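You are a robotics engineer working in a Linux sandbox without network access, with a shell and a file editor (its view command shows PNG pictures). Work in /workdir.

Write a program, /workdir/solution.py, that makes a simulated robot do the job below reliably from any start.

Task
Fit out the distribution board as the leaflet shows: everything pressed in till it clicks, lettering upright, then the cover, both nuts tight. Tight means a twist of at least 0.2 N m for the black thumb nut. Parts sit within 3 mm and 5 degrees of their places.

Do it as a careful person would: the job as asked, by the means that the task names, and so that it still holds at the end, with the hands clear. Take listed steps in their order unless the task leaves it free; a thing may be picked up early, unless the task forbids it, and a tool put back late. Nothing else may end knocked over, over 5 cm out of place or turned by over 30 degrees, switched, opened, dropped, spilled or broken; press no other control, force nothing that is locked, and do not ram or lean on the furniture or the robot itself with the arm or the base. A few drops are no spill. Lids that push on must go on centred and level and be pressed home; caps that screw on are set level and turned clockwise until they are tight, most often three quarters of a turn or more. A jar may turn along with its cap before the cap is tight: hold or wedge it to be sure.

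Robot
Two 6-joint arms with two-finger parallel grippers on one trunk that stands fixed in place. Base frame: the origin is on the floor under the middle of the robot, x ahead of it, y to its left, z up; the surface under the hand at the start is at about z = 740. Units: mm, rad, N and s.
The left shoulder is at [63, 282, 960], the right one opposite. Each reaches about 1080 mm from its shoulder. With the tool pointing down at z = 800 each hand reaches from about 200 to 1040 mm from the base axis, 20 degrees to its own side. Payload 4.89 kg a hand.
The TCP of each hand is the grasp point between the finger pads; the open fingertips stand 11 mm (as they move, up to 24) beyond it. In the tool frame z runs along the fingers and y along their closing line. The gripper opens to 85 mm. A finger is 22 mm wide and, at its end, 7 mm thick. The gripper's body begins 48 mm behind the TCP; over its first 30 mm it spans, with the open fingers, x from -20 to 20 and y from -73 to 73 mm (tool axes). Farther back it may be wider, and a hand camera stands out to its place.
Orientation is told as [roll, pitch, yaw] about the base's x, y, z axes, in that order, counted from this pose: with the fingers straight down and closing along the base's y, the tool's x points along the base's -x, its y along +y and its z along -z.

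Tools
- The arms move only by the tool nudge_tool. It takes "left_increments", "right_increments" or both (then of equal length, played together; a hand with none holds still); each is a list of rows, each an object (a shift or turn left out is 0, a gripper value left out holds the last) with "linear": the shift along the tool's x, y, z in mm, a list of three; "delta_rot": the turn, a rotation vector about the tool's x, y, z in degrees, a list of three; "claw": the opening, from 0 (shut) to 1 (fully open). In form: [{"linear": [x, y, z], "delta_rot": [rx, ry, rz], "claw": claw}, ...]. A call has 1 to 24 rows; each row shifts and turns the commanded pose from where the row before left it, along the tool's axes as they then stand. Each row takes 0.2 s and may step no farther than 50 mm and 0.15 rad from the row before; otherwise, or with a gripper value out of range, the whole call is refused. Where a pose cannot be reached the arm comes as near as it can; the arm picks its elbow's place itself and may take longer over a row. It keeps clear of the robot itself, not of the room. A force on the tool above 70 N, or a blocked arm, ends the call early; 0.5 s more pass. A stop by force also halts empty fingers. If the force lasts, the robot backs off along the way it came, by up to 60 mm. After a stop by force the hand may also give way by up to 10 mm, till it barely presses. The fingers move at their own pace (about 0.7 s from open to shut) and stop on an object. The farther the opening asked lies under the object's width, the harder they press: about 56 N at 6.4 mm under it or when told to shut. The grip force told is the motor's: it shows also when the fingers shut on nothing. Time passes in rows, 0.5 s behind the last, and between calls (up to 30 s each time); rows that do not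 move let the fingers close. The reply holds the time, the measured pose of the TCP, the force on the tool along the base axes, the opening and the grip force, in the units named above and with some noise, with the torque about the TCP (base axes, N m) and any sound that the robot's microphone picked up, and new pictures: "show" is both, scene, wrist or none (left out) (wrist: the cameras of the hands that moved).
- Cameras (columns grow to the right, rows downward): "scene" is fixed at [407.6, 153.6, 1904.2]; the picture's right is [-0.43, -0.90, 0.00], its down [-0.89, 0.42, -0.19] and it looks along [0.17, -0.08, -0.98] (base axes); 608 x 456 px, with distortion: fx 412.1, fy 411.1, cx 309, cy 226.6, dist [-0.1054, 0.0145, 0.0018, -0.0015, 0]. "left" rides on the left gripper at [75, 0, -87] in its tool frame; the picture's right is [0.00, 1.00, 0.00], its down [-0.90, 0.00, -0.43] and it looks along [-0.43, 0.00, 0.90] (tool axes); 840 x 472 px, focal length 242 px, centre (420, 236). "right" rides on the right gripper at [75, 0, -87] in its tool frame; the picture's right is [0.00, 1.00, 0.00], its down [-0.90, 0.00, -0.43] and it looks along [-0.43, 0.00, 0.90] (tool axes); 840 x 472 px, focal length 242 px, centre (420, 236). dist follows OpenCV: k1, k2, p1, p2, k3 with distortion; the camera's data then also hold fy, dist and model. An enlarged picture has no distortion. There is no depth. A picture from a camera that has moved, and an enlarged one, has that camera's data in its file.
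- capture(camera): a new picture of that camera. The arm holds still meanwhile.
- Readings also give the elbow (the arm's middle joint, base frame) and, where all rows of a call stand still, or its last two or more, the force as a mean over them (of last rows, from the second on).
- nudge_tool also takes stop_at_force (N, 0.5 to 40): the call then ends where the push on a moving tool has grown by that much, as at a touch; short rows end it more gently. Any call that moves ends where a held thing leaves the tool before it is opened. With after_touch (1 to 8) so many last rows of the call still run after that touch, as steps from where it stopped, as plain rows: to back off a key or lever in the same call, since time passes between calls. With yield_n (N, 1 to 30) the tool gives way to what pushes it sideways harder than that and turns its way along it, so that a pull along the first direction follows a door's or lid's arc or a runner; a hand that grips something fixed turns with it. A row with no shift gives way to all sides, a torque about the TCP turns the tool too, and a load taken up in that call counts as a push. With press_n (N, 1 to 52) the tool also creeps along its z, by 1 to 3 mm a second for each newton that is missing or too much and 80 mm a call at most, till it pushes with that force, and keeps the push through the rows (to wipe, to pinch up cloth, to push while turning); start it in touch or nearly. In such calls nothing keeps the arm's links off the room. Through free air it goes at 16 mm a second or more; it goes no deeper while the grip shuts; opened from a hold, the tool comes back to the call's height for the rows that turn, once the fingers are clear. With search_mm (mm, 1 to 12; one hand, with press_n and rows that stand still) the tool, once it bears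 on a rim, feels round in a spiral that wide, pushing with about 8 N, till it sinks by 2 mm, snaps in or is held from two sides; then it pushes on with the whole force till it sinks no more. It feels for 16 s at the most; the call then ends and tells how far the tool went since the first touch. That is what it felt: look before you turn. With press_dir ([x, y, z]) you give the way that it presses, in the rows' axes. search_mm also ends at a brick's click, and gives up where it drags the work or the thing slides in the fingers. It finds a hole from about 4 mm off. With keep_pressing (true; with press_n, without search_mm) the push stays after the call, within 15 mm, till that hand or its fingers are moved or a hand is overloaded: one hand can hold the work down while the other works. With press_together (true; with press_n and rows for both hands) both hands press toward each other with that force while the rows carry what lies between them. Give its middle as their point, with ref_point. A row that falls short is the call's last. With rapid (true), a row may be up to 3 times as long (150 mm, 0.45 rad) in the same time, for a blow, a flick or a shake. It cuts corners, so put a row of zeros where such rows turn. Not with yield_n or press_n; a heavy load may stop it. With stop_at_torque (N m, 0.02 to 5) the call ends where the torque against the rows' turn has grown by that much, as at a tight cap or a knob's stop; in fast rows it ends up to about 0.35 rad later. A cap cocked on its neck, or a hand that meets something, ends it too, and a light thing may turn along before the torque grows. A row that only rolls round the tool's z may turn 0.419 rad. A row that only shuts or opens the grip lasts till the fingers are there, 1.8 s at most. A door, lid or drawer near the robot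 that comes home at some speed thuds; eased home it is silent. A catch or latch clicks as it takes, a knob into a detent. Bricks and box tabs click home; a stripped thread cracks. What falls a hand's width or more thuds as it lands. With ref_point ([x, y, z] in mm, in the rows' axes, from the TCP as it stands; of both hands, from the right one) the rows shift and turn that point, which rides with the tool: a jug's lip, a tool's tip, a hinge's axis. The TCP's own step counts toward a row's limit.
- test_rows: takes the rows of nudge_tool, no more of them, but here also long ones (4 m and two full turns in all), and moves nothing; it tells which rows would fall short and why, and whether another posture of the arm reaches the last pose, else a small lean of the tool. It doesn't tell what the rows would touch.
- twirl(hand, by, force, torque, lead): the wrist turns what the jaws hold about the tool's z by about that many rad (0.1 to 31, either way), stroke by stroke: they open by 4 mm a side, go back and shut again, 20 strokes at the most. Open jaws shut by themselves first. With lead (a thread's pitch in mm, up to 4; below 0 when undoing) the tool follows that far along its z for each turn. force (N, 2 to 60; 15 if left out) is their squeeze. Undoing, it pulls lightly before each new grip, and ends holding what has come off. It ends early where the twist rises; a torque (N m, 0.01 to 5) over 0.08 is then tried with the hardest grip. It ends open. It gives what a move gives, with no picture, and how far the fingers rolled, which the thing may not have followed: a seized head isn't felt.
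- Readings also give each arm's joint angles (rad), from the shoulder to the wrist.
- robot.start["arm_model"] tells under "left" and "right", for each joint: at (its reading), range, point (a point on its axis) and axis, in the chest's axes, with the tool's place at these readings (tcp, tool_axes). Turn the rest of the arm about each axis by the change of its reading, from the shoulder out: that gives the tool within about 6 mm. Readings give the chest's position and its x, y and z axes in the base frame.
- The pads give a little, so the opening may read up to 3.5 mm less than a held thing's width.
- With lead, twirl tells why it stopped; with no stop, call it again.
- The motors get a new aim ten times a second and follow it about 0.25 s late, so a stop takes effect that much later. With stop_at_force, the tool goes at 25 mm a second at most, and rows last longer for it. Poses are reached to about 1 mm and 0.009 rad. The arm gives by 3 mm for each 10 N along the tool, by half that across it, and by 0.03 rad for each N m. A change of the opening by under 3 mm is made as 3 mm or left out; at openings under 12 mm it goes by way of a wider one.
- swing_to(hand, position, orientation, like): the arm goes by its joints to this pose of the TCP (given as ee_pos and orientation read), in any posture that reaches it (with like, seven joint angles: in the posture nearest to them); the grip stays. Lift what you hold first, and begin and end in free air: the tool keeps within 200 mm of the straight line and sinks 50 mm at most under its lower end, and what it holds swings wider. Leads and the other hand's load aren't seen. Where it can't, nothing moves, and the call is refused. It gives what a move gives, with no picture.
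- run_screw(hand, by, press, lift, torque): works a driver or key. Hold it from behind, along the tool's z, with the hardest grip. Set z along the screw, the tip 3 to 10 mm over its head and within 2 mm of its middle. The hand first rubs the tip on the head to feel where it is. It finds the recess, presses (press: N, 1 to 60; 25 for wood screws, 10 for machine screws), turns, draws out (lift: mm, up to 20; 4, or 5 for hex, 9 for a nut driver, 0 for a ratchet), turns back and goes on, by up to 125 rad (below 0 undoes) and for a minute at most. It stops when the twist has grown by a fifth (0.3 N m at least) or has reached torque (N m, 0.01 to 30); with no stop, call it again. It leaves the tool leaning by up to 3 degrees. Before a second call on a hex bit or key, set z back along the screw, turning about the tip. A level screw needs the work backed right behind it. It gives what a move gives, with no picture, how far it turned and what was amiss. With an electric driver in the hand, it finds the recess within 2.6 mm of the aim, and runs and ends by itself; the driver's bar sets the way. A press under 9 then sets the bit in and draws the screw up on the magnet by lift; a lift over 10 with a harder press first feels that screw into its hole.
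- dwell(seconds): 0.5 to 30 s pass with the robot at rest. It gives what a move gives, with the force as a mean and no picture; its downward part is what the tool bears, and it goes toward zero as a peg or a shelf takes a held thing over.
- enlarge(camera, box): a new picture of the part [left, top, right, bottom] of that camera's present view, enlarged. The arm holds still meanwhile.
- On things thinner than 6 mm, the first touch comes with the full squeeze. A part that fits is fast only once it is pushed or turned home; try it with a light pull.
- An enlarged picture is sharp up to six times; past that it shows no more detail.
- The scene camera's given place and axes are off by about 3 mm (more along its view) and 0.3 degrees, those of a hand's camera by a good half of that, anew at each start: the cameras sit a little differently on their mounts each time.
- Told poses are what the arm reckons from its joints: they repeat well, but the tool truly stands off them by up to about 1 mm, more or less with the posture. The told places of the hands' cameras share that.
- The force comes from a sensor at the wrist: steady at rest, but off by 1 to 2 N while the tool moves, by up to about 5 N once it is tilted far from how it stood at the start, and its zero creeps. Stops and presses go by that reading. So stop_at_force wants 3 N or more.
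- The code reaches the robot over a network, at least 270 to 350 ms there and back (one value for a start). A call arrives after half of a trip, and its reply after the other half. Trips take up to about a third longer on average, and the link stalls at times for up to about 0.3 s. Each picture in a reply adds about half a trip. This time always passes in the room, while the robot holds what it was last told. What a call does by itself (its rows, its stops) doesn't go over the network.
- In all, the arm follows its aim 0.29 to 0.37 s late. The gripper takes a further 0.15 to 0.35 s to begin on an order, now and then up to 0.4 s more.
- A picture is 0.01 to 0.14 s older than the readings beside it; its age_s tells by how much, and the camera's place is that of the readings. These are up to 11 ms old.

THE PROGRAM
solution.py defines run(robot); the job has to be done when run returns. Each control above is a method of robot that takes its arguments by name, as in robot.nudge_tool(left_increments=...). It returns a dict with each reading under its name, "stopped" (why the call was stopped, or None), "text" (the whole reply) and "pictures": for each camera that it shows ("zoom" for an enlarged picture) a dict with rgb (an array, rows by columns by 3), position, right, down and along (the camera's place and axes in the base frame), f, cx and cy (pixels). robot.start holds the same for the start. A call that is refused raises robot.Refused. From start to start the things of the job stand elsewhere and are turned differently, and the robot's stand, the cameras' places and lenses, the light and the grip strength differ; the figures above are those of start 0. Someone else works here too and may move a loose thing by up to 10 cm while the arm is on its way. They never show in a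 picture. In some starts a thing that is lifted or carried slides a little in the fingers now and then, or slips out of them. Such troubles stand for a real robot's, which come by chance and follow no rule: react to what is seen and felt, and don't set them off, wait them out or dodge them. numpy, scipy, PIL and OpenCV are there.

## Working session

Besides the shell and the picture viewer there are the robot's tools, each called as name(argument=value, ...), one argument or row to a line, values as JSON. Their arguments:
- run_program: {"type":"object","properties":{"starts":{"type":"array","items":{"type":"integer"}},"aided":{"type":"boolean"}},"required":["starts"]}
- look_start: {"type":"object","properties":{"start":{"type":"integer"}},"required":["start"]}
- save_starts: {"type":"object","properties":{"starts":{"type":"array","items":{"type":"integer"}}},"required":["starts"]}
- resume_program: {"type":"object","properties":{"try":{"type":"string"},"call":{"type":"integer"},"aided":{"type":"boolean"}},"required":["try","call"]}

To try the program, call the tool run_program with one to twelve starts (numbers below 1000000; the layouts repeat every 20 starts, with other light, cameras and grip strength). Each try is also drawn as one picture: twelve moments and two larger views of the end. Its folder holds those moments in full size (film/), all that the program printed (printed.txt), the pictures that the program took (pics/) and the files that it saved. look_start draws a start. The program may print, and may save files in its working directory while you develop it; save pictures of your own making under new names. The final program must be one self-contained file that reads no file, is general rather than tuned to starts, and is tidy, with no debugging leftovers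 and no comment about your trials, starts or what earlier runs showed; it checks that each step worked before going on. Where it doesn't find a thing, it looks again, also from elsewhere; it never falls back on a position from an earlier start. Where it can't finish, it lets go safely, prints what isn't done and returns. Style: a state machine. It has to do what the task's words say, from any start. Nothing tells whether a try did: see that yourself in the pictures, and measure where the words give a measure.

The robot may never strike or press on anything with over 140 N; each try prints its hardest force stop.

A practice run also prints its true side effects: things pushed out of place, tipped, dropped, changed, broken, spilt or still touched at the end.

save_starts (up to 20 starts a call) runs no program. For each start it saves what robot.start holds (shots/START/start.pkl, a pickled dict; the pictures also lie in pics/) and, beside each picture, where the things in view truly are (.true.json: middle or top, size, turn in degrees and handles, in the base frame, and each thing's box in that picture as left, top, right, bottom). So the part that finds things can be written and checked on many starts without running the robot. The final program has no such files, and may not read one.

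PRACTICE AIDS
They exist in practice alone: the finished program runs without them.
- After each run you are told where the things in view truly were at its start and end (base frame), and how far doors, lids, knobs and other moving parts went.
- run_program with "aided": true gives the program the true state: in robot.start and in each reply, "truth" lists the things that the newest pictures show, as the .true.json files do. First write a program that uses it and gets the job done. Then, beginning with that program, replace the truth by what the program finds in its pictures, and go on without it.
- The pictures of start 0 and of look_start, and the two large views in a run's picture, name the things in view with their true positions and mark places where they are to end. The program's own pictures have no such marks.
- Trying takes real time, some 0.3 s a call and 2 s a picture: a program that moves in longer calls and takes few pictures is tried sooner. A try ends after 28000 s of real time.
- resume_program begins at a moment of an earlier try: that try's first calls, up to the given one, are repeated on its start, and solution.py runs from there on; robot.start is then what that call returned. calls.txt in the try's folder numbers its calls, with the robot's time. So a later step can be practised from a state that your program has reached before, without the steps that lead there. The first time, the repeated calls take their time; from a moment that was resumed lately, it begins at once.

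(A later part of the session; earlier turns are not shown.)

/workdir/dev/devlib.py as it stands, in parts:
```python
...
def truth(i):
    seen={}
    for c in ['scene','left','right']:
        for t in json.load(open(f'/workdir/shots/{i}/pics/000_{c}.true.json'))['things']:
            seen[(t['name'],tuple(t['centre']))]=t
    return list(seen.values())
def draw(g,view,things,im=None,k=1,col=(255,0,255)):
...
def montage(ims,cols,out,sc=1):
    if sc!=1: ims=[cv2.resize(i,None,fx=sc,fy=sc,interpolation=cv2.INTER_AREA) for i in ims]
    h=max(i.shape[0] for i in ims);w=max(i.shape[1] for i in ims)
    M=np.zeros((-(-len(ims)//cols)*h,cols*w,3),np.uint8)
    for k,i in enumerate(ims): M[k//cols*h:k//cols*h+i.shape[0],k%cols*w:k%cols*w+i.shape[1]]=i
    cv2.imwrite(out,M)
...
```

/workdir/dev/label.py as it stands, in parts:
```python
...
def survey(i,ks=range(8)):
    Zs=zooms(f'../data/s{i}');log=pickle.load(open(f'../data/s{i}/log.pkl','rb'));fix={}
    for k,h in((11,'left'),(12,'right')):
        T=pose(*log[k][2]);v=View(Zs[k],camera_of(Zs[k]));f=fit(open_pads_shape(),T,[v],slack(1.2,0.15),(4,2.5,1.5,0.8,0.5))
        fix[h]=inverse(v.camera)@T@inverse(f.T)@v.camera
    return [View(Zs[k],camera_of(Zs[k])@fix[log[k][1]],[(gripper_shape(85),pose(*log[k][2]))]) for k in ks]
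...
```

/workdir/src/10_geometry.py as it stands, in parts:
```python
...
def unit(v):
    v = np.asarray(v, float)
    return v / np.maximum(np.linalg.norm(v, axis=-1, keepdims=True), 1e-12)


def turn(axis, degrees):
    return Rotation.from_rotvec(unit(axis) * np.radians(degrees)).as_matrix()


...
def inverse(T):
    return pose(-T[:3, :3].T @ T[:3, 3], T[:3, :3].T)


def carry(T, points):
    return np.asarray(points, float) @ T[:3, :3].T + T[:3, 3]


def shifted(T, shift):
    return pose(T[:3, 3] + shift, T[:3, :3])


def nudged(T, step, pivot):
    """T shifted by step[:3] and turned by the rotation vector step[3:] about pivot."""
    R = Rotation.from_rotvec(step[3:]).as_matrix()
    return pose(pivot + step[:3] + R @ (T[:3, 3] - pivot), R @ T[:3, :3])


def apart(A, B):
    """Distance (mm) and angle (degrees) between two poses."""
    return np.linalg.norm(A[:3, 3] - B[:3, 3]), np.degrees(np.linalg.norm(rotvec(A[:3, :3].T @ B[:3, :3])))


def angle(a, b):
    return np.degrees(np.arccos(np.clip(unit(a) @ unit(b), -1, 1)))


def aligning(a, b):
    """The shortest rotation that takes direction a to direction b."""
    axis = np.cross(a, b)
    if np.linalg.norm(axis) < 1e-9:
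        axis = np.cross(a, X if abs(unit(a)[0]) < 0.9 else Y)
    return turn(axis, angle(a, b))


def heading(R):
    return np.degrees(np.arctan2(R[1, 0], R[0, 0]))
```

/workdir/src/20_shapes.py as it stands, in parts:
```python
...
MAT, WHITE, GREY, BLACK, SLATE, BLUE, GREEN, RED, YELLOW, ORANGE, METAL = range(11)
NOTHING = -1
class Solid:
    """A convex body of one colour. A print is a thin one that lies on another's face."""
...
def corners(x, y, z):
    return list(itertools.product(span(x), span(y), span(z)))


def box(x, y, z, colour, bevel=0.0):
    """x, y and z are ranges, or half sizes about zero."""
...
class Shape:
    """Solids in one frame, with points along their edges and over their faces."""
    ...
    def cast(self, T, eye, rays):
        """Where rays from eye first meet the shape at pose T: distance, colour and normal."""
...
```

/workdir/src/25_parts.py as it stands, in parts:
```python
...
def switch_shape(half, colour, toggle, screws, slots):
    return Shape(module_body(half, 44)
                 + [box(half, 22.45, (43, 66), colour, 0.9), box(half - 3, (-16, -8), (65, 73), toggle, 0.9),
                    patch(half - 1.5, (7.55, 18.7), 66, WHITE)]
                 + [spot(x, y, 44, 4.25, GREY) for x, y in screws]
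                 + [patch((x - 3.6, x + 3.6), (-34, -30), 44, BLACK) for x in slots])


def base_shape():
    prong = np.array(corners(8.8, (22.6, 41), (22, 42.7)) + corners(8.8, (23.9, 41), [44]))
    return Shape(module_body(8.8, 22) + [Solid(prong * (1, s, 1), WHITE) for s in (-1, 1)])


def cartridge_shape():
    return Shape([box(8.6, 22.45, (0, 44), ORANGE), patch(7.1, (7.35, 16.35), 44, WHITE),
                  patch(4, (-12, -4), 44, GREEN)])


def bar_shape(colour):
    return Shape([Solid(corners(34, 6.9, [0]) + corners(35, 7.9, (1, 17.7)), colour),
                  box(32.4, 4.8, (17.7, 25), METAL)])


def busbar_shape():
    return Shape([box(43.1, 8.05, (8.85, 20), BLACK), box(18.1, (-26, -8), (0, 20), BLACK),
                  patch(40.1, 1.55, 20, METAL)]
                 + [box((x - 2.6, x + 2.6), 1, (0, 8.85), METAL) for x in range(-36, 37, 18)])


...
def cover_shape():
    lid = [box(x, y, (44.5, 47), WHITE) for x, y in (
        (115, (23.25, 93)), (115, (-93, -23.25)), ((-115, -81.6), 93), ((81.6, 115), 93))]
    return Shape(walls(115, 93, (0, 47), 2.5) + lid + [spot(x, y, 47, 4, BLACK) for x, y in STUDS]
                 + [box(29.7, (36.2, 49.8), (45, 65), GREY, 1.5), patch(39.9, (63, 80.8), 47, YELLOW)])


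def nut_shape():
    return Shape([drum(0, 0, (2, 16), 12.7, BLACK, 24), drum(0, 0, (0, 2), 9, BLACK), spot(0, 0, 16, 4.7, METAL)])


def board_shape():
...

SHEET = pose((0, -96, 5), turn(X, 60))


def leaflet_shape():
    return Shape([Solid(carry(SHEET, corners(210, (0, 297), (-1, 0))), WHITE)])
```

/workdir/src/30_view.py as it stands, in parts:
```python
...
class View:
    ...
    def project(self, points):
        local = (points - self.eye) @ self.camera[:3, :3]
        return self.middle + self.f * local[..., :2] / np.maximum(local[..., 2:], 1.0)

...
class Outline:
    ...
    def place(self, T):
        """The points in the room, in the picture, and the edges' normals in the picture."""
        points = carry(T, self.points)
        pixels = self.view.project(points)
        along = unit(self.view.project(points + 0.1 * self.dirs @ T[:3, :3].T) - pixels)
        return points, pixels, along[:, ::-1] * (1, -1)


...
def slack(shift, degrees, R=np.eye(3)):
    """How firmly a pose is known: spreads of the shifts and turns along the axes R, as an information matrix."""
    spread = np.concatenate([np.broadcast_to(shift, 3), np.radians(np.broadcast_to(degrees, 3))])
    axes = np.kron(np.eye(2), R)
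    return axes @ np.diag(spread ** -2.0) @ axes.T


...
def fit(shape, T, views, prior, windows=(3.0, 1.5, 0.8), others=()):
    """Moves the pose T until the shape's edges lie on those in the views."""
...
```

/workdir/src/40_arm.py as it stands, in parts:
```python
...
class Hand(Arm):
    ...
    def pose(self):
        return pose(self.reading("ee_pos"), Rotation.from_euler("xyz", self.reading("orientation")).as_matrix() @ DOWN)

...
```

View /workdir/pics/m.png

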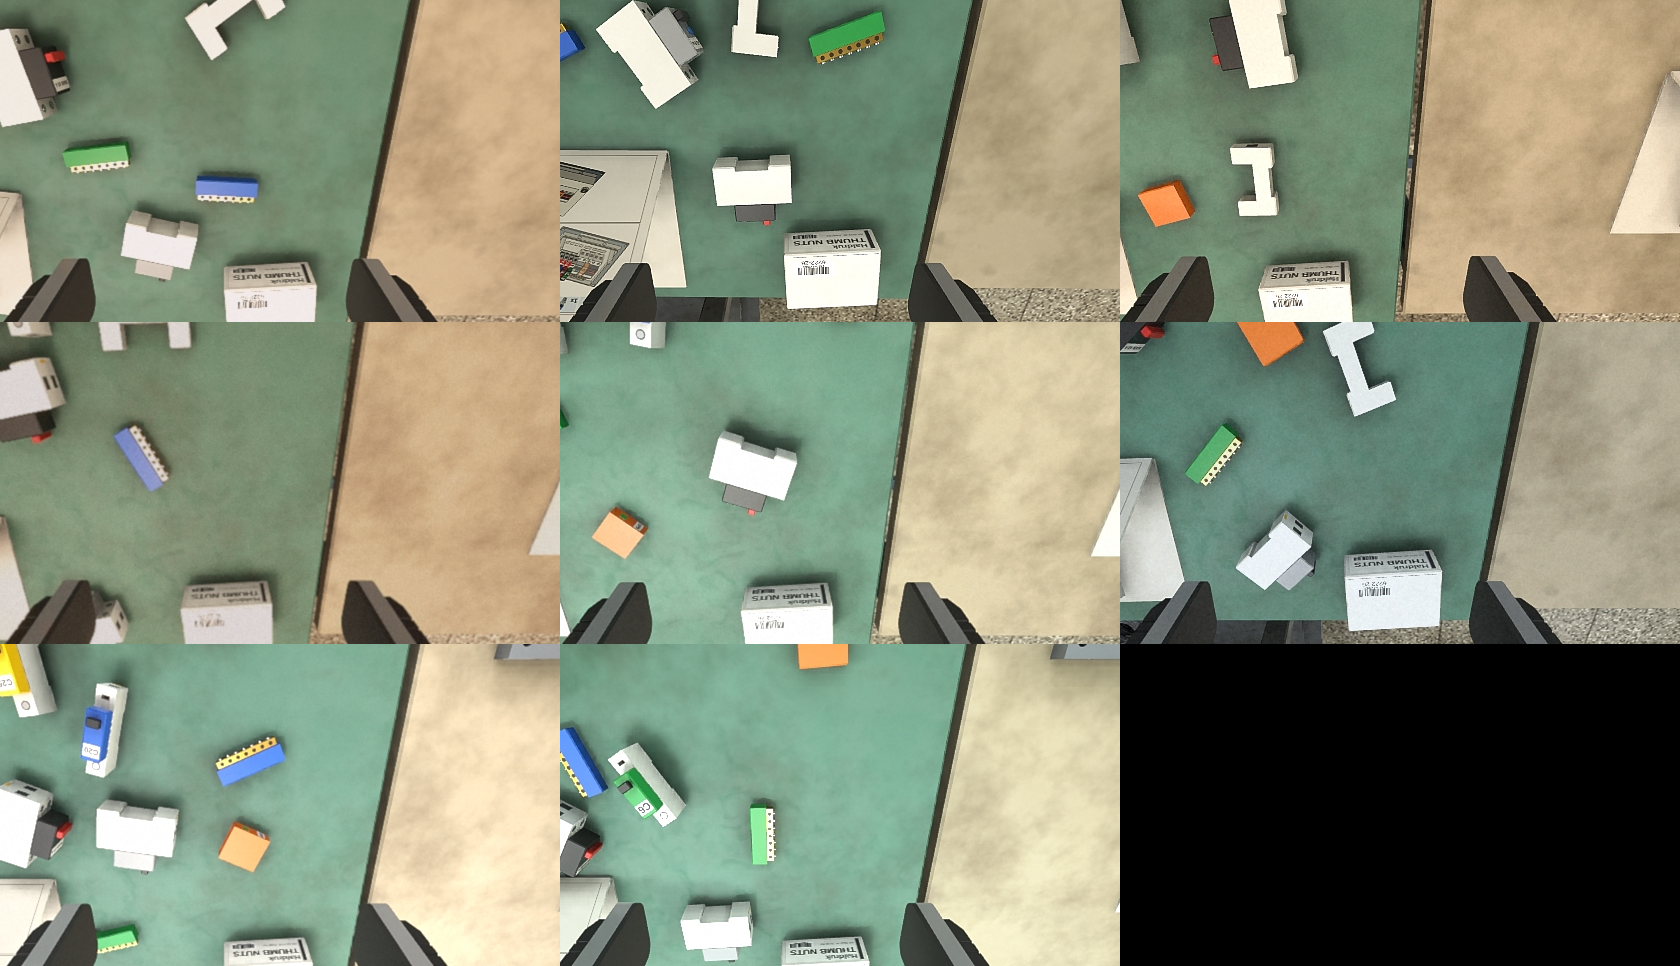

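```bash
cd /workdir; python3 - <<'E'
s=open('src/25_parts.py').read()
a=s.index('SHEET =')
s=s[:a]+'''SHEET = pose((0, -96, 5), turn(X, 60))


def leaflet_shape():
    stand = [(x, y, z) for x in (-204, 204) for y, z in ((-88, 0), (96, 0), (52, 243))]
    return Shape([Solid(carry(SHEET, corners(210, (0, 297), (-1, 0))), WHITE), Solid(stand, WHITE)])


@dataclass(eq=False)
class Kind:
    """twins are turns about the shape's centre that leave its outline about the same;
    mark is a point and normal of the print that tells them apart."""
    name: str
    shape: Shape
    twins: tuple = ()
    mark: tuple = None
    tumbles: bool = True

    @cached_property
    def weight_centre(self):
        blocks = self.shape.blocks
        return np.average(blocks.poses[:, :3, 3], axis=0, weights=blocks.halves.prod(1))

    @cached_property
    def rests(self):
        """The poses in which it stands on a level top at z = 0: upright first, then the steadiest."""
        points, rests = self.shape.points, []
        for plane in Solid(points, NOTHING).planes if self.tumbles else ():
            R = aligning(plane[:3], -Z)
            turned, centre = points @ R.T, R @ self.weight_centre
            low = turned[:, 2].min()
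            rim = ConvexHull(turned[turned[:, 2] < low + 0.3, :2]).equations
            steadiness = -(rim[:, :2] @ centre[:2] + rim[:, 2]).max() / (centre[2] - low)
            if steadiness > 0.12 and plane[2] > -0.99:
                rests.append((steadiness, pose(-low * Z, R)))
        kept = [np.eye(4)]
        for _, rest in sorted(rests, key=lambda r: -r[0]):
            if all(angle(rest[2, :3], other[2, :3]) > 10 for other in kept):
                kept.append(rest)
        return kept

    def variants(self, T):
        centre = self.shape.centre
        return [T] + [T @ pose(centre - R @ centre, R) for R in self.twins]


HALF_TURN = (turn(Z, 180),)
SQUARE = tuple(turn(X, a) @ turn(Z, b) for a in (0, 90, 180, 270) for b in (0, 180))[1:]
TAB = ((0, -41, 2.8), -Y)
TERMINALS = [(-9, 32), (9, 32), (-9, -32), (9, -32)]

BOARD = Kind("board", board_shape(), HALF_TURN, tumbles=False)
LEAFLET = Kind("leaflet", leaflet_shape(), tumbles=False)
CARTON = Kind("carton", Shape([box(52, 35, (0, 45), WHITE)]), tumbles=False)
NEUTRAL_BAR = Kind("neutral bar", bar_shape(BLUE))
EARTH_BAR = Kind("earth bar", bar_shape(GREEN))
MAIN_SWITCH = Kind("main switch", switch_shape(17.8, BLACK, RED, TERMINALS, []), HALF_TURN)
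SURGE_BASE = Kind("surge base", base_shape(), HALF_TURN, TAB)
CARTRIDGE = Kind("surge cartridge", cartridge_shape(), SQUARE, ((0, 0, 44), Z))
TRIP = Kind("earth leakage trip", switch_shape(17.8, GREY, BLACK, TERMINALS[:3], [9]), HALF_TURN)
BREAKERS = {colour: Kind(f"{name} breaker", switch_shape(8.8, colour, BLACK, [(0, 32)], [0]), HALF_TURN)
            for name, colour in (("green", GREEN), ("red", RED), ("blue", BLUE), ("yellow", YELLOW))}
BUSBAR = Kind("comb busbar", busbar_shape())
COVER = Kind("cover", cover_shape(), HALF_TURN, tumbles=False)
NUT = Kind("thumb nut", nut_shape())
'''
open('src/25_parts.py','w').write(s)
E
cat > src/35_find.py <<'E'


# ------------------------------------------------------------ finding things

# For each colour, measured against the mat's: the two ends of its run in (log red/green, log blue/green),
# the spread about that run, its log brightness on top and at a side, and what a match is worth.
PALETTE = {
    MAT: ((-0.03, -0.01), (0.06, 0.02), 0.045, (-1.1, 0.4), (-1.1, 0.4), 0.0),
    WHITE: ((0.25, 0.07), (0.27, 0.20), 0.06, (0.25, 2.0), (-0.45, 0.9), 1.4),
    GREY: ((0.26, 0.08), (0.28, 0.18), 0.06, (-0.3, 0.55), (-0.8, 0.15), 1.8),
    BLACK: ((0.22, 0.06), (0.29, 0.16), 0.07, (-3.0, 0.5), (-4.0, -0.4), 1.8),
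    SLATE: ((0.23, 0.10), (0.14, 0.32), 0.06, (-0.9, 0.3), (-2.0, -0.2), 1.8),
    BLUE: ((0.08, 0.52), (-0.5, 0.85), 0.13, (-1.0, 0.8), (-2.0, 0.4), 3.5),
    GREEN: ((-0.2, -0.28), (-1.2, -0.75), 0.09, (-1.0, 0.7), (-2.0, 0.3), 3.5),
    RED: ((0.8, 0.1), (2.0, -0.1), 0.15, (-1.2, 0.7), (-2.0, 0.3), 3.5),
    YELLOW: ((0.33, -0.4), (0.55, -3.0), 0.11, (-0.8, 0.9), (-1.6, 0.5), 3.5),
    ORANGE: ((0.58, -0.15), (1.15, -1.3), 0.11, (-0.6, 0.8), (-1.6, 0.4), 3.5),
    METAL: ((0.28, 0.1), (0.5, -0.8), 0.15, (-3.0, 2.0), (-3.0, 2.0), 1.2),
}
WORTH = np.array([PALETTE[colour][5] for colour in range(len(PALETTE))], np.float32)
TABLE = 740.0
WORK_AREA = np.array([(280.0, -600.0), (1150.0, 600.0)])


def mat_colour(rgb):
    """The mean log colour of the mat, which stands in for a white balance."""
    logs = np.log(rgb[::4, ::4].reshape(-1, 3) + 4.0)
    red, blue = logs[:, 0] - logs[:, 1], logs[:, 2] - logs[:, 1]
    for spread, middle in ((0.17, (-0.3, -0.17)), (0.06, None)):
        middle = middle or (np.median(red[like]), np.median(blue[like]))
        like = (np.abs(red - middle[0]) < spread) & (np.abs(blue - middle[1]) < spread)
        if like.sum() < 30:
            return np.log((102, 134, 111))
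    return np.median(logs[like], axis=0)


def colour_matches(rgb, mat):
    """How well each pixel matches each colour: an array of colour, side or top, row, column."""
    logs = np.log(rgb.astype(np.float32) + 4) - mat.astype(np.float32)
    chroma, bright = logs[..., ::2] - logs[..., 1:2], logs.mean(-1)
    grain = 0.02 * np.exp(-bright)
    matches = []
    for first, last, spread, top, side, _ in PALETTE.values():
        first, run = np.float32(first), np.float32(last) - np.float32(first)
        along = np.clip((chroma - first) @ run / (run @ run), 0, 1)
        hue = np.exp(-0.5 * ((chroma - first - along[..., None] * run) ** 2).sum(-1) / (spread ** 2 + grain ** 2))
        matches.append([hue * np.clip(0.5 + np.minimum(bright - low, high - bright) / 0.3, 0, 1)
                        for low, high in (side, top)])
    return np.array(matches, np.float32)


class Evidence:
    """What a view says about things that are not yet known, at half its resolution."""

    def __init__(self, view, known=()):
        self.view = view
        half = cv2.resize(view.rgb, None, fx=0.5, fy=0.5, interpolation=cv2.INTER_AREA)
        self.height, self.width = half.shape[:2]
        self.matches = colour_matches(half, mat_colour(view.rgb)).reshape(2 * len(PALETTE), -1)
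        self.explained = self.matches[MAT].copy()
        self.depth = np.full((self.height, self.width), np.inf, np.float32)
        self.depth[[0, -1]] = self.depth[:, [0, -1]] = 0
        self.depth = self.depth.ravel()
        lens = np.array([[view.f, 0, view.middle[0] + 0.5], [0, view.f, view.middle[1] + 0.5], [0, 0, 2]]) / 2
        self.projection = lens @ inverse(view.camera)[:3]
        for shape, T in view.hidden + list(known):
            self.add(shape, T)

    def add(self, shape, T):
        """Takes note of a known thing: it explains the pixels it covers, and hides what lies behind."""
        outer = self.view.project(carry(T, shape.points)) / 2
        low, high = np.maximum(outer.min(0), 0).astype(int), np.minimum(outer.max(0) + 2, (self.width, self.height))
        columns, rows = (a.ravel() for a in np.meshgrid(*map(np.arange, low, high.astype(int))))
        rays = self.view.rays(np.column_stack([columns, rows]) * 2 + 0.5)
        reach, colour, normal = shape.cast(T, self.view.eye, rays)
        depth, index = reach * (rays @ self.view.camera[:3, 2]), rows * self.width + columns
        front = depth < self.depth[index]
        self.depth[index[front]] = depth[front]
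        self.explained[index[front]] = self.matches[2 * colour[front] + (normal[front, 2] > 0.7), index[front]]

    def lookup(self, poses, points):
        """For each pose and point: its pixel, and whether nothing known hides it."""
        points = np.vstack([points.T, np.ones(len(points))]).astype(np.float32)
        u, v, depth = ((self.projection @ poses).astype(np.float32) @ points).swapaxes(0, 1)
        depth = np.maximum(depth, 1)
        index = (np.clip(v / depth, 0, self.height - 1).astype(np.int32) * self.width
                 + np.clip(u / depth, 0, self.width - 1).astype(np.int32))
        return index, (depth < self.depth[index] + 2) & (depth > 20)

    def weigh(self, faces, poses):
        """For each pose of these face points: the sum of the odds for it, and the area in view."""
        points, normals, colours, areas = faces
        index, shown = self.lookup(poses, points)
        eye = unit(((self.view.eye - poses[:, :3, 3])[:, None] @ poses[:, :3, :3])[:, 0] - points.mean(0))
        weight = np.maximum(eye.astype(np.float32) @ (normals.T * areas).astype(np.float32), 0) * shown
        match = self.matches[2 * colours + (normals @ poses[0, 2, :3] > 0.7), index]
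        explained = self.explained[index]
        odds = WORTH[colours] * match * (1 - explained) - (1 - match) * (0.7 + 1.5 * explained)
        return (odds * weight).sum(1), weight.sum(1)


def weigh(faces, poses, evidence):
    sums = [e.weigh(faces, np.reshape(poses, (-1, 4, 4))) for e in evidence]
    return np.sum(sums, axis=0) if sums else np.zeros((2, len(np.reshape(poses, (-1, 4, 4)))))


def in_sight(evidence, shape, T):
    return [e for e in evidence if e.lookup(T[None], shape.faces[0])[1].mean() > 0.15]


def spun(T, pivot, places, yaws):
    """T turned about the upright through pivot by each yaw, with the pivot brought to each place."""
    turns = np.array([pose(R=turn(Z, yaw)) @ shifted(T, -pivot) for yaw in yaws])
    poses = np.repeat(turns[None], len(places), axis=0)
    poses[..., :3, 3] += places[:, None]
    return poses.reshape(-1, 4, 4)


def climb(shape, T, evidence, step):
    """Shifts and turns a pose on the table to where the colours match best."""
    moves = np.array(list(itertools.product((0, -1, 1), (0, -1, 1), (0,))))
    for _ in range(14):
        pivot, yaw = carry(T, shape.centre), np.degrees(1.3 * step / shape.radius)
        poses = spun(T, pivot, pivot + step * moves, (0, -yaw, yaw))
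        odds = weigh(shape.faces, poses, evidence)[0]
        T = poses[odds.argmax()]
        step /= 2 if odds.argmax() == 0 else 1
        if step < 0.6:
            break
    return odds.max(), T


def guesses(kind, rest, evidence, area, floor):
    """The likeliest poses of a thing that stands in this way within the area."""
    shape = kind.shape
    points, normals, colours, areas = shape.faces
    rise = normals @ rest[2, :3]
    on_top = rise > min(0.7, 0.9 * rise.max())
    colour = np.bincount(colours[on_top], (WORTH[colours] * areas)[on_top]).argmax()
    tell = np.nonzero(on_top & (colours == colour))[0]
    anchor = tell[[np.linalg.norm(points[tell] - points[tell].mean(0), axis=1).argmin()]]
    pivot = carry(rest, points[anchor[0]])
    step = np.clip(shape.radius / 12, 3, 14)
    places = np.array(np.meshgrid(*map(np.arange, *area, (step, step)), floor + pivot[2])).reshape(3, -1).T
    places = places[weigh([a[anchor] for a in shape.faces], spun(rest, pivot, places, [0]), evidence)[0] > 0]
    if not len(places):
        return []
    chance = np.cumsum(areas * np.clip(rise + 0.5, 0, 1))
    few = np.searchsorted(chance, (np.arange(70) + 0.5) / 70 * chance[-1])
    faces = points[few], normals[few], colours[few], 1 / np.clip(rise[few] + 0.5, 0, 1)
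    poses = spun(rest, pivot, places, np.arange(0, 360, 12))
    odds = np.zeros(len(poses))
    for e in evidence:
        seen = np.repeat(e.lookup(np.eye(4)[None], places)[1][0], 30)
        if seen.any():
            odds[seen] += e.weigh(faces, poses[seen])[0]
    centres, found = poses[:, :3] @ [*shape.centre, 1], []
    while len(found) < 3 and odds.max() > 0:
        T = poses[odds.argmax()]
        odds[np.linalg.norm(centres - carry(T, shape.centre), axis=1) < 0.6 * shape.radius] = 0
        found.append(climb(shape, T, in_sight(evidence, shape, T), step / 2))
    return found


RESTING = slack((5, 5, 1), (0.4, 0.4, 5))


def best_variant(kind, T, evidence):
    """Of the poses with the same outline, the one whose colours match best: its odds, area and pose."""
    return max(((*weigh(kind.shape.faces, V, evidence)[:, 0], V) for V in kind.variants(T)), key=lambda v: v[0])


def search(kinds, evidence, known, area=WORK_AREA, floor=TABLE, ways=3):
    """Looks for things of these kinds, the plainest first. Returns (kind, pose) for those that it finds."""
    kinds, known, found = list(kinds), list(known), []
    while kinds:
        offers = []
        for kind in dict.fromkeys(kinds):
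            rough = [g for rest in kind.rests[:ways] for g in guesses(kind, rest, evidence, area, floor)]
            rough.sort(key=lambda g: -g[0])
            offers += [(kind, T) for odds, T in rough[:4] if odds > 0.3 * rough[0][0]]
        fits = []
        for kind, T in offers:
            views = [e.view for e in in_sight(evidence, kind.shape, T)]
            wide = np.clip(kind.shape.radius / 15, 3, 8)
            T = best_variant(kind, fit(kind.shape, T, views, RESTING, (wide, wide / 2), known).T, evidence)[2]
            fits.append((kind, fit(kind.shape, T, views, RESTING, (1.5,), known)))
        before = len(found)
        while fits := [(k, f) for k, f in fits if k in kinds and f.quality > 0.4]:
            odds, seen = np.array([weigh(k.shape.faces, f.T, evidence)[:, 0] for k, f in fits]).T
            kind, best = fits.pop(odds.argmax())
            if odds.max() > 0.3 * seen[odds.argmax()]:
                kinds.remove(kind)
                found.append((kind, best.T, best.quality, odds.max() / seen[odds.argmax()]))
                known.append((kind.shape, best.T))
                for e in evidence:
                    e.add(kind.shape, best.T)
        if len(found) == before:
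            break
    return found
E
cd dev; cat > tfind.py <<'E'
from label import *
ALL=[[BOARD,LEAFLET,COVER],[CARTON,NEUTRAL_BAR,EARTH_BAR,MAIN_SWITCH,SURGE_BASE,CARTRIDGE,TRIP,*BREAKERS.values()],[BUSBAR,NUT,NUT]]
NAME={'cover':'board cover','thumb nut':'black thumb nut','leaflet':'board leaflet'}
if __name__=='__main__':
  out={}
  for i in [int(a) for a in sys.argv[1:]] or range(20):
    V=survey(i);t0=time.time();E=[Evidence(v) for v in V];known=[];res=[];ts=[time.time()-t0]
    for ks in ALL:
        f=search(ks,E,known);res+=f;known+=[(r[0].shape,r[1]) for r in f];ts.append(time.time()-t0)
    tr=truth(i);s=''
    for k,T,q,o in res:
        c=[np.linalg.norm(carry(T,k.shape.centre)-t['centre']) for t in tr if t['name']==NAME.get(k.name,k.name)]
        if c and min(c)>3 or q<0.55 or o<0.6: s+=f' [{k.name} err {min(c) if c else -1:.1f} q {q:.2f} o {o:.2f}]'
    miss=[k.name for ks in ALL for k in set(ks) if ks.count(k)>[r[0] for r in res].count(k)]
    print(i,np.round(ts,1),'MISS' if miss else '',miss,s,flush=True)
    out[i]=[(r[0].name,r[1]) for r in res]
    if len(sys.argv)==2: montage([draw(globals(),v,known) for v in V],2,'../pics/m.png',0.9)
  if len(sys.argv)==1: pickle.dump(out,open('../data/found.pkl','wb'))
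E
python3 -c "
from label import *
for k in (NEUTRAL_BAR,MAIN_SWITCH,SURGE_BASE,CARTRIDGE,BREAKERS[RED],BUSBAR,NUT): print(k.name,len(k.shape.faces[0]),[r[2,:3].round(2).tolist() for r in k.rests])"; OMP_NUM_THREADS=1 python3 tfind.py 0
```

```text
Traceback (most recent call last):
  File "<string>", line 3, in <module>
    for k in (NEUTRAL_BAR,MAIN_SWITCH,SURGE_BASE,CARTRIDGE,BREAKERS[RED],BUSBAR,NUT): print(k.name,len(k.shape.faces[0]),[r[2,:3].round(2).tolist() for r in k.rests])
                                                                                                                                                             ^^^^^^^
  File "/workdir/src/25_parts.py", line 107, in rests
    turned, centre = points @ R.T, R @ self.weight_centre
                                       ^^^^^^^^^^^^^^^^^^
  File "/workdir/src/25_parts.py", line 98, in weight_centre
    blocks = self.shape.blocks
             ^^^^^^^^^^^^^^^^^
  File "/workdir/src/20_shapes.py", line 85, in blocks
    return sum((s.block() for s in self.solids if not s.is_print), Blocks())
                                                                   ^^^^^^
NameError: name 'Blocks' is not defined
Traceback (most recent call last):
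  File "/workdir/dev/tfind.py", line 9, in <module>
    f=search(ks,E,known);res+=f;known+=[(r[0].shape,r[1]) for r in f];ts.append(time.time()-t0)
  File "/workdir/src/35_find.py", line 179, in search
    rough = [g for rest in kind.rests[:ways] for g in guesses(kind, rest, evidence, area, floor)]
                           ^^^^^^^^^^
  File "/workdir/src/25_parts.py", line 107, in rests
    turned, centre = points @ R.T, R @ self.weight_centre
                                       ^^^^^^^^^^^^^^^^^^
  File "/workdir/src/25_parts.py", line 98, in weight_centre
    blocks = self.shape.blocks
             ^^^^^^^^^^^^^^^^^
  File "/workdir/src/20_shapes.py", line 85, in blocks
    return sum((s.block() for s in self.solids if not s.is_print), Blocks())
                                                                   ^^^^^^
NameError: name 'Blocks' is not defined
```

```bash
cd /workdir; python3 - <<'E'
s=open('src/10_geometry.py').read().rstrip('\n')+'''


class Blocks:
    """Boxes that stand for a body when room is checked: their poses and half sizes."""

    def __init__(self, poses=(), halves=()):
        self.poses, self.halves = np.reshape(poses, (-1, 4, 4)), np.reshape(halves, (-1, 3))

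    def __add__(self, other):
        return Blocks(np.vstack([self.poses, other.poses]), np.vstack([self.halves, other.halves]))

    def at(self, T):
        """The boxes carried to one pose, or to each of several."""
        T = np.reshape(T, (-1, 1, 4, 4))
        return Blocks(T @ self.poses, np.tile(self.halves, (len(T), 1)))

    def gaps(self, other, most=30.0):
        """For each box: its gap to the nearest of the other's, below zero where they overlap."""
        gaps = np.full(len(self.poses), most)
        spread = [(np.abs(b.poses[:, :3, :3]) * b.halves[:, None]).sum(2) for b in (self, other)]
        near = np.ones((len(self.poses), len(other.poses)), bool)
        for k in range(3):
            between = np.abs(self.poses[:, k, 3:] - other.poses[:, k, 3]) - spread[1][:, k]
            near &= between < spread[0][:, k:k + 1] + most
        i, j = np.nonzero(near)
        A, B = self.poses[i, :3, :3].swapaxes(1, 2), other.poses[j, :3, :3].swapaxes(1, 2)
        axes = np.hstack([A, B, unit(np.cross(A[:, :, None], B[:, None]) + 1e-9 * Z).reshape(-1, 9, 3)])
        sides = np.hstack([A * self.halves[i, :, None], B * other.halves[j, :, None]])
        offset = self.poses[i, :3, 3:] - other.poses[j, :3, 3:]
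        np.minimum.at(gaps, i, (np.abs(axes @ offset)[..., 0] - np.abs(axes @ sides.swapaxes(1, 2)).sum(2)).max(1))
        return gaps


def block(points, R=np.eye(3)):
    """The box with the axes R round these points."""
    local = np.array(points, float) @ R
    return Blocks(pose(R @ (local.min(0) + local.max(0)) / 2, R), np.ptp(local, axis=0) / 2)
'''
open('src/10_geometry.py','w').write(s)
E
head -c 300 src/20_shapes.py; cd dev; export OMP_NUM_THREADS=1; python3 -c "
from label import *
for k in (NEUTRAL_BAR,MAIN_SWITCH,SURGE_BASE,CARTRIDGE,BREAKERS[RED],BUSBAR,NUT): print(k.name,len(k.shape.faces[0]),[r[2,:3].round(2).tolist() for r in k.rests])";  python3 tfind.py 0
```

```text
# -------------------------------------------------------------------- shapes

MAT, WHITE, GREY, BLACK, SLATE, BLUE, GREEN, RED, YELLOW, ORANGE, METAL = range(11)
NOTHING = -1


class Solid:
    """A convex body of one colour. A print is a thin one that lies on another's face."""

    def __init__(neutral bar 172 [[0.0, 0.0, 1.0], [-0.0, 1.0, 0.0], [-0.0, -1.0, 0.0], [-0.0, 0.0, -1.0], [1.0, 0.0, 0.0], [-1.0, 0.0, 0.0]]
main switch 237 [[0.0, 0.0, 1.0], [1.0, 0.0, 0.0], [-1.0, 0.0, 0.0], [-0.0, 0.75, -0.66], [0.0, -0.22, -0.97], [-0.0, -1.0, 0.01], [-0.0, 1.0, 0.0], [-0.0, -0.75, -0.66]]
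surge base 151 [[0.0, 0.0, 1.0], [1.0, -0.0, 0.0], [-1.0, 0.0, 0.0], [-0.0, 0.0, -1.0], [-0.0, -1.0, 0.0], [0.0, 1.0, 0.0]]
surge cartridge 224 [[0.0, 0.0, 1.0], [1.0, 0.0, 0.0], [-1.0, 0.0, 0.0], [-0.0, 0.0, -1.0], [-0.0, 1.0, 0.0], [-0.0, -1.0, 0.0]]
red breaker 180 [[0.0, 0.0, 1.0], [1.0, 0.0, 0.0], [-1.0, 0.0, 0.0], [-0.0, 1.0, -0.01], [0.0, -1.0, -0.01], [-0.0, 0.75, -0.66], [0.0, -0.75, -0.66], [0.0, -0.22, -0.97]]
comb busbar 137 [[0.0, 0.0, 1.0], [0.0, 0.0, -1.0], [-0.0, 1.0, 0.0], [-0.0, -0.78, 0.62], [-0.0, -1.0, 0.0]]
thumb nut 369 [[0.0, 0.0, 1.0], [-0.0, 0.0, -1.0], [-0.99, 0.13, -0.0], [0.99, -0.13, -0.0], [0.61, -0.79, -0.0], [0.38, 0.92, -0.0], [-0.38, 0.92, -0.0], [-0.92, -0.38, 0.0], [0.79, -0.61, 0.0], [0.61, 0.79, 0.0], [0.13, -0.99, 0.0], [-0.61, -0.79, 0.0], [0.99, 0.13, 0.0], [0.92, 0.38, 0.0], [-0.38, -0.92, -0.0], [-0.79, 0.61, 0.0], [-0.13, 0.99, 0.0], [-0.79, -0.61, 0.0], [-0.99, -0.13, 0.0], [0.38, -0.92, 0.0], [0.13, 0.99, 0.0], [-0.13, -0.99, 0.0], [-0.61, 0.79, 0.0], [0.92, -0.38, 0.0], [0.79, 0.61, -0.0], [-0.92, 0.38, 0.0]]
0 [ 1.3  3.3 13.8 18.6]  []  [leaflet err 10.1 q 0.71 o 1.02] [thumb nut err 297.2 q 0.41 o 0.86] [thumb nut err 226.9 q 0.43 o 0.85]
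```

View /workdir/pics/m.png

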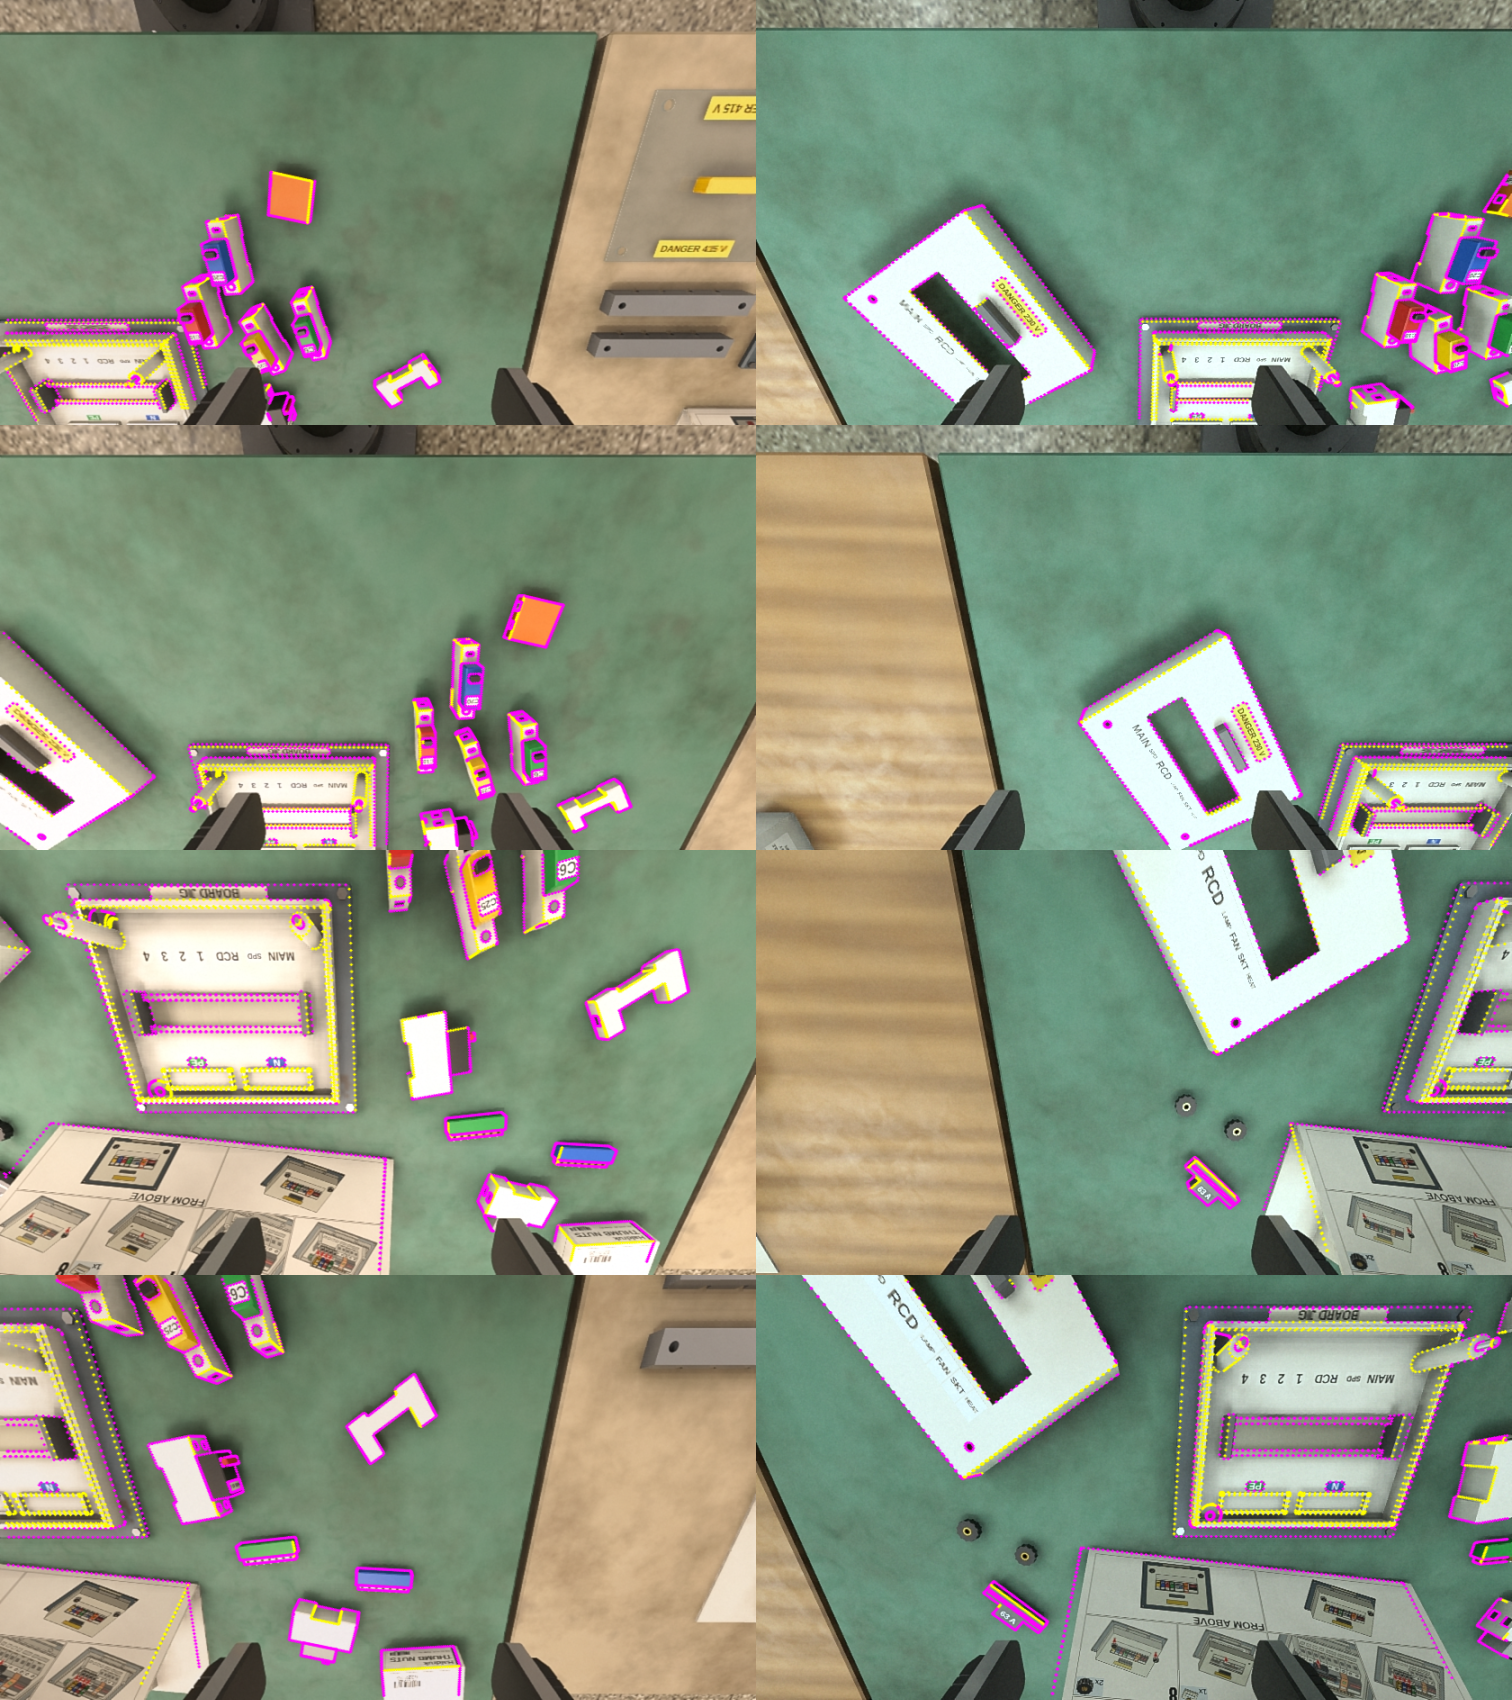

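```bash
cd /workdir; python3 - <<'E'
s=open('src/35_find.py').read()
s=s.replace("def guesses(kind, rest, evidence, area, floor):","def guesses(kind, rest, evidence, taken, area, floor):")
s=s.replace('''    if not len(places):
        return []
''','''    places = places[block([(0, 0, 1 - pivot[2]), (0, 0, 0)]).at(spun(np.eye(4), 0 * Z, places, [0])).gaps(taken, 1) > 0]
    if not len(places):
        return []
''')
s=s.replace('''        offers = []
''','''        offers, taken = [], blocks_of(known)
''')
s=s.replace("guesses(kind, rest, evidence, area, floor)]","guesses(kind, rest, evidence, taken, area, floor)]")
s=s.replace('''            wide = np.clip(kind.shape.radius / 15, 3, 8)
            T = best_variant(kind, fit(kind.shape, T, views, RESTING, (wide, wide / 2), known).T, evidence)[2]
''','''            windows = [w for w in (16, 8) if w < kind.shape.radius / 14] + [3]
            T = best_variant(kind, fit(kind.shape, T, views, RESTING, windows, known).T, evidence)[2]
''')
s=s.replace('''            if odds.max() > 0.3 * seen[odds.argmax()]:
''','''            if odds.max() > 0.3 * seen[odds.argmax()] and kind.shape.blocks.at(best.T).gaps(blocks_of(known)).min() > -3:
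''')
s=s.replace('''def search(''','''def blocks_of(things):
    return sum((shape.blocks.at(T) for shape, T in things), Blocks())


def search(''')
s=s.replace('''    turns = np.array([pose(R=turn(Z, yaw)) @ shifted(T, -pivot) for yaw in yaws])
    poses = np.repeat(turns[None], len(places), axis=0)
''','''    turns = np.array([pose(R=turn(Z, yaw)) @ shifted(T, -pivot) for yaw in yaws])
    poses = np.repeat(turns[None], len(places), axis=0)
''')
open('src/35_find.py','w').write(s)
s=open('src/10_geometry.py').read()
s=s.replace('''def turn(axis, degrees):
    return Rotation.from_rotvec(unit(axis) * np.radians(degrees)).as_matrix()''','''def turn(axis, degrees):
    return cv2.Rodrigues(unit(axis) * np.radians(degrees))[0]''')
s=s.replace("    R = Rotation.from_rotvec(step[3:]).as_matrix()\n","    R = cv2.Rodrigues(step[3:])[0]\n")
open('src/10_geometry.py','w').write(s)
E
cd dev; sed -i "s/if c and min(c)>3 or/if c and min(c)>(3 if k is not LEAFLET else 6) or/" tfind.py; export OMP_NUM_THREADS=1 OPENBLAS_NUM_THREADS=1; python3 -m cProfile -s tottime tfind.py 1 2 | head -30
```

```text
1 [ 1.3  5.  39.9 59. ] MISS ['leaflet', 'carton', 'main switch', 'thumb nut', 'comb busbar'] 
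2 [ 1.1  3.3 15.6 18.2] MISS ['surge cartridge', 'thumb nut', 'comb busbar']  [board err -1.0 q 0.47 o 0.80]
         5582222 function calls (5567521 primitive calls) in 78.801 seconds

   Ordered by: internal time

   ncalls  tottime  percall  cumtime  percall filename:lineno(function)
    13212   27.591    0.002   61.599    0.005 35_find.py:90(weigh)
    17172   25.031    0.001   30.076    0.002 35_find.py:81(lookup)
   186499    5.221    0.000    5.221    0.000 {method 'reduce' of 'numpy.ufunc' objects}
    46305    3.022    0.000    3.022    0.000 _methods.py:98(_clip)
    12472    2.461    0.000    2.461    0.000 {method 'reduceat' of 'numpy.ufunc' objects}
    13528    2.339    0.000    6.474    0.000 20_shapes.py:128(cast)
   166095    1.992    0.000    1.992    0.000 {method 'astype' of 'numpy.ndarray' objects}
       90    1.453    0.016   64.921    0.721 35_find.py:133(guesses)
     3800    0.602    0.000    2.332    0.001 30_view.py:99(find_edges)
    74963    0.563    0.000    2.788    0.000 _linalg.py:2623(norm)
    49039    0.536    0.000    2.298    0.000 10_geometry.py:15(unit)
    11400    0.477    0.000    0.477    0.000 {remap}
       16    0.368    0.023    0.684    0.043 35_find.py:37(colour_matches)
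       26    0.339    0.013    0.339    0.013 {imread}
    20833    0.317    0.000    0.985    0.000 numeric.py:1556(cross)
    15200    0.297    0.000    1.005    0.000 30_view.py:109(<genexpr>)
    17076    0.283    0.000    0.283    0.000 30_view.py:15(project)
     1989    0.276    0.000    0.631    0.000 35_find.py:111(spun)
   126346    0.233    0.000    0.359    0.000 numeric.py:1420(normalize_axis_tuple)
    64/61    0.189    0.003    0.199    0.003 {built-in method _imp.create_dynamic}
      274    0.185    0.001    8.287    0.030 30_view.py:145(fit)
     1324    0.177    0.000    5.173    0.004 30_view.py:77(outline)
      114    0.168    0.001    0.276    0.002 10_geometry.py:87(gaps)
```

```bash
cd /workdir/dev; export OMP_NUM_THREADS=1 OPENBLAS_NUM_THREADS=1; cat > t.py <<'E'
from tfind import *
ims=[]
for i in (1,2):
    V=survey(i);E=[Evidence(v) for v in V]
    cols=np.array([(60,90,60),(255,255,255),(150,150,150),(40,40,40),(160,110,110),(255,0,0),(0,255,0),(0,0,255),(0,255,255),(0,128,255),(255,0,255)],np.uint8)
    for k in (2,4,7):
        e=E[k];m=e.matches.reshape(11,2,e.height,e.width)[:,1].copy();m[10]*=0.5;m[2]*=0.9;m[4]*=0.9
        im=(cols[m.argmax(0)]*m.max(0)[...,None]).astype(np.uint8)
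        ims+=[cv2.resize(V[k].rgb[:,:,::-1],None,fx=.5,fy=.5),im]
    print([np.exp(mat_colour(v.rgb)).round() for v in V])
    for k in (BOARD,LEAFLET,COVER):
        for o,T in guesses(k,k.rests[0],E,Blocks(),WORK_AREA,740):
            vs=[e.view for e in in_sight(E,k.shape,T)]
            f=fit(k.shape,T,vs,RESTING,(16,8,3,1.5)); print(k.name,round(o),T[:3,3],round(heading(T)),f.quality,f.T[:3,3],round(heading(f.T)),weigh(k.shape.faces,f.T,E).ravel())
montage(ims,4,'../pics/m.png')
E
python3 t.py
```

```text
[array([103., 131., 106.]), array([100., 124.,  99.]), array([100., 127., 102.]), array([101., 126., 101.]), array([108., 135., 110.]), array([109., 134., 107.]), array([100., 126., 102.]), array([103., 126., 101.])]
board 331156 [606.46 -40.17 740.  ] -90 0.7221525724423418 [604.4  -39.57 740.55] -90 [308598.62 345929.  ]
board 100248 [ 909.71 -162.05  740.  ] -91 0.2131504790531655 [ 911.68 -161.59  740.27] -92 [ 99592.69 205904.5 ]
board 82856 [903.39 -30.7  740.  ] -124 0.26056086770372483 [904.43 -29.83 739.47] -123 [ 70894.45 215130.72]
leaflet 371956 [896.17 -69.09 740.  ] -86 0.21397188049209143 [904.62 -64.63 740.43] -85 [338913.16 368450.1 ]
leaflet 218333 [913.73  56.58 740.  ] -111 0.27093495934959355 [909.43  53.63 740.05] -110 [177490.28 346374.5 ]
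leaflet 305379 [748.17 -90.41 740.  ] 153 0.29651162790697677 [753.66 -89.31 740.21] 154 [283947.8  399633.22]
cover 145447 [ 854.18 -151.54  740.  ] -90 0.2563833770123549 [ 846.63 -155.3   739.28] -89 [123421.08 169103.17]
cover 143580 [848.66   6.01 740.  ] -87 0.22690838265038585 [842.77   8.74 740.3 ] -89 [118364.12 177737.95]
cover 182852 [598.65 -36.39 740.  ] -89 0.5240159677211658 [596.37 -39.18 734.65] -90 [179471.66 255749.56]
[array([ 99., 131., 108.]), array([ 89., 122., 103.]), array([ 97., 128., 105.]), array([ 91., 125., 105.]), array([100., 131., 109.]), array([ 97., 133., 112.]), array([ 95., 124., 103.]), array([ 94., 127., 107.])]
board 334744 [644.29  10.3  740.  ] 90 0.6724191283235341 [655.36  10.23 740.53] 90 [272715.78 388231.97]
board 46791 [972.83  36.24 740.  ] -23 0.2710250423476629 [971.29  40.69 739.63] -23 [ 31477.58 182375.94]
board 49369 [941.21 158.2  740.  ] -93 0.2549745304043299 [937.01 159.38 740.24] -90 [ 36136.79 204478.38]
leaflet 283678 [921.55  93.66 740.  ] -92 0.771870794078062 [923.85  91.68 740.72] -90 [236960.11 343511.28]
leaflet 196106 [804.57  -3.18 740.  ] -12 0.30369026013309136 [803.02  -2.48 740.46] -11 [242011.44 417561.3 ]
leaflet 106210 [645.05 -94.91 740.  ] -96 0.26152455558903287 [643.53 -90.81 739.91] -97 [ 97739.18 526235.25]
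cover 199477 [ 581.04 -329.57  740.  ] -62 0.9877923559612093 [ 579.61 -330.47  741.23] -61 [194618.12 182583.02]
cover 201536 [661.74  10.93 740.  ] -90 0.337494947680424 [653.54  11.42 737.  ] -90 [146874.33 283733.75]
cover 97412 [942.48  -4.05 740.  ] 91 0.3054941817646192 [933.61  -5.89 741.12] 92 [ 76863.77 165816.88]
```

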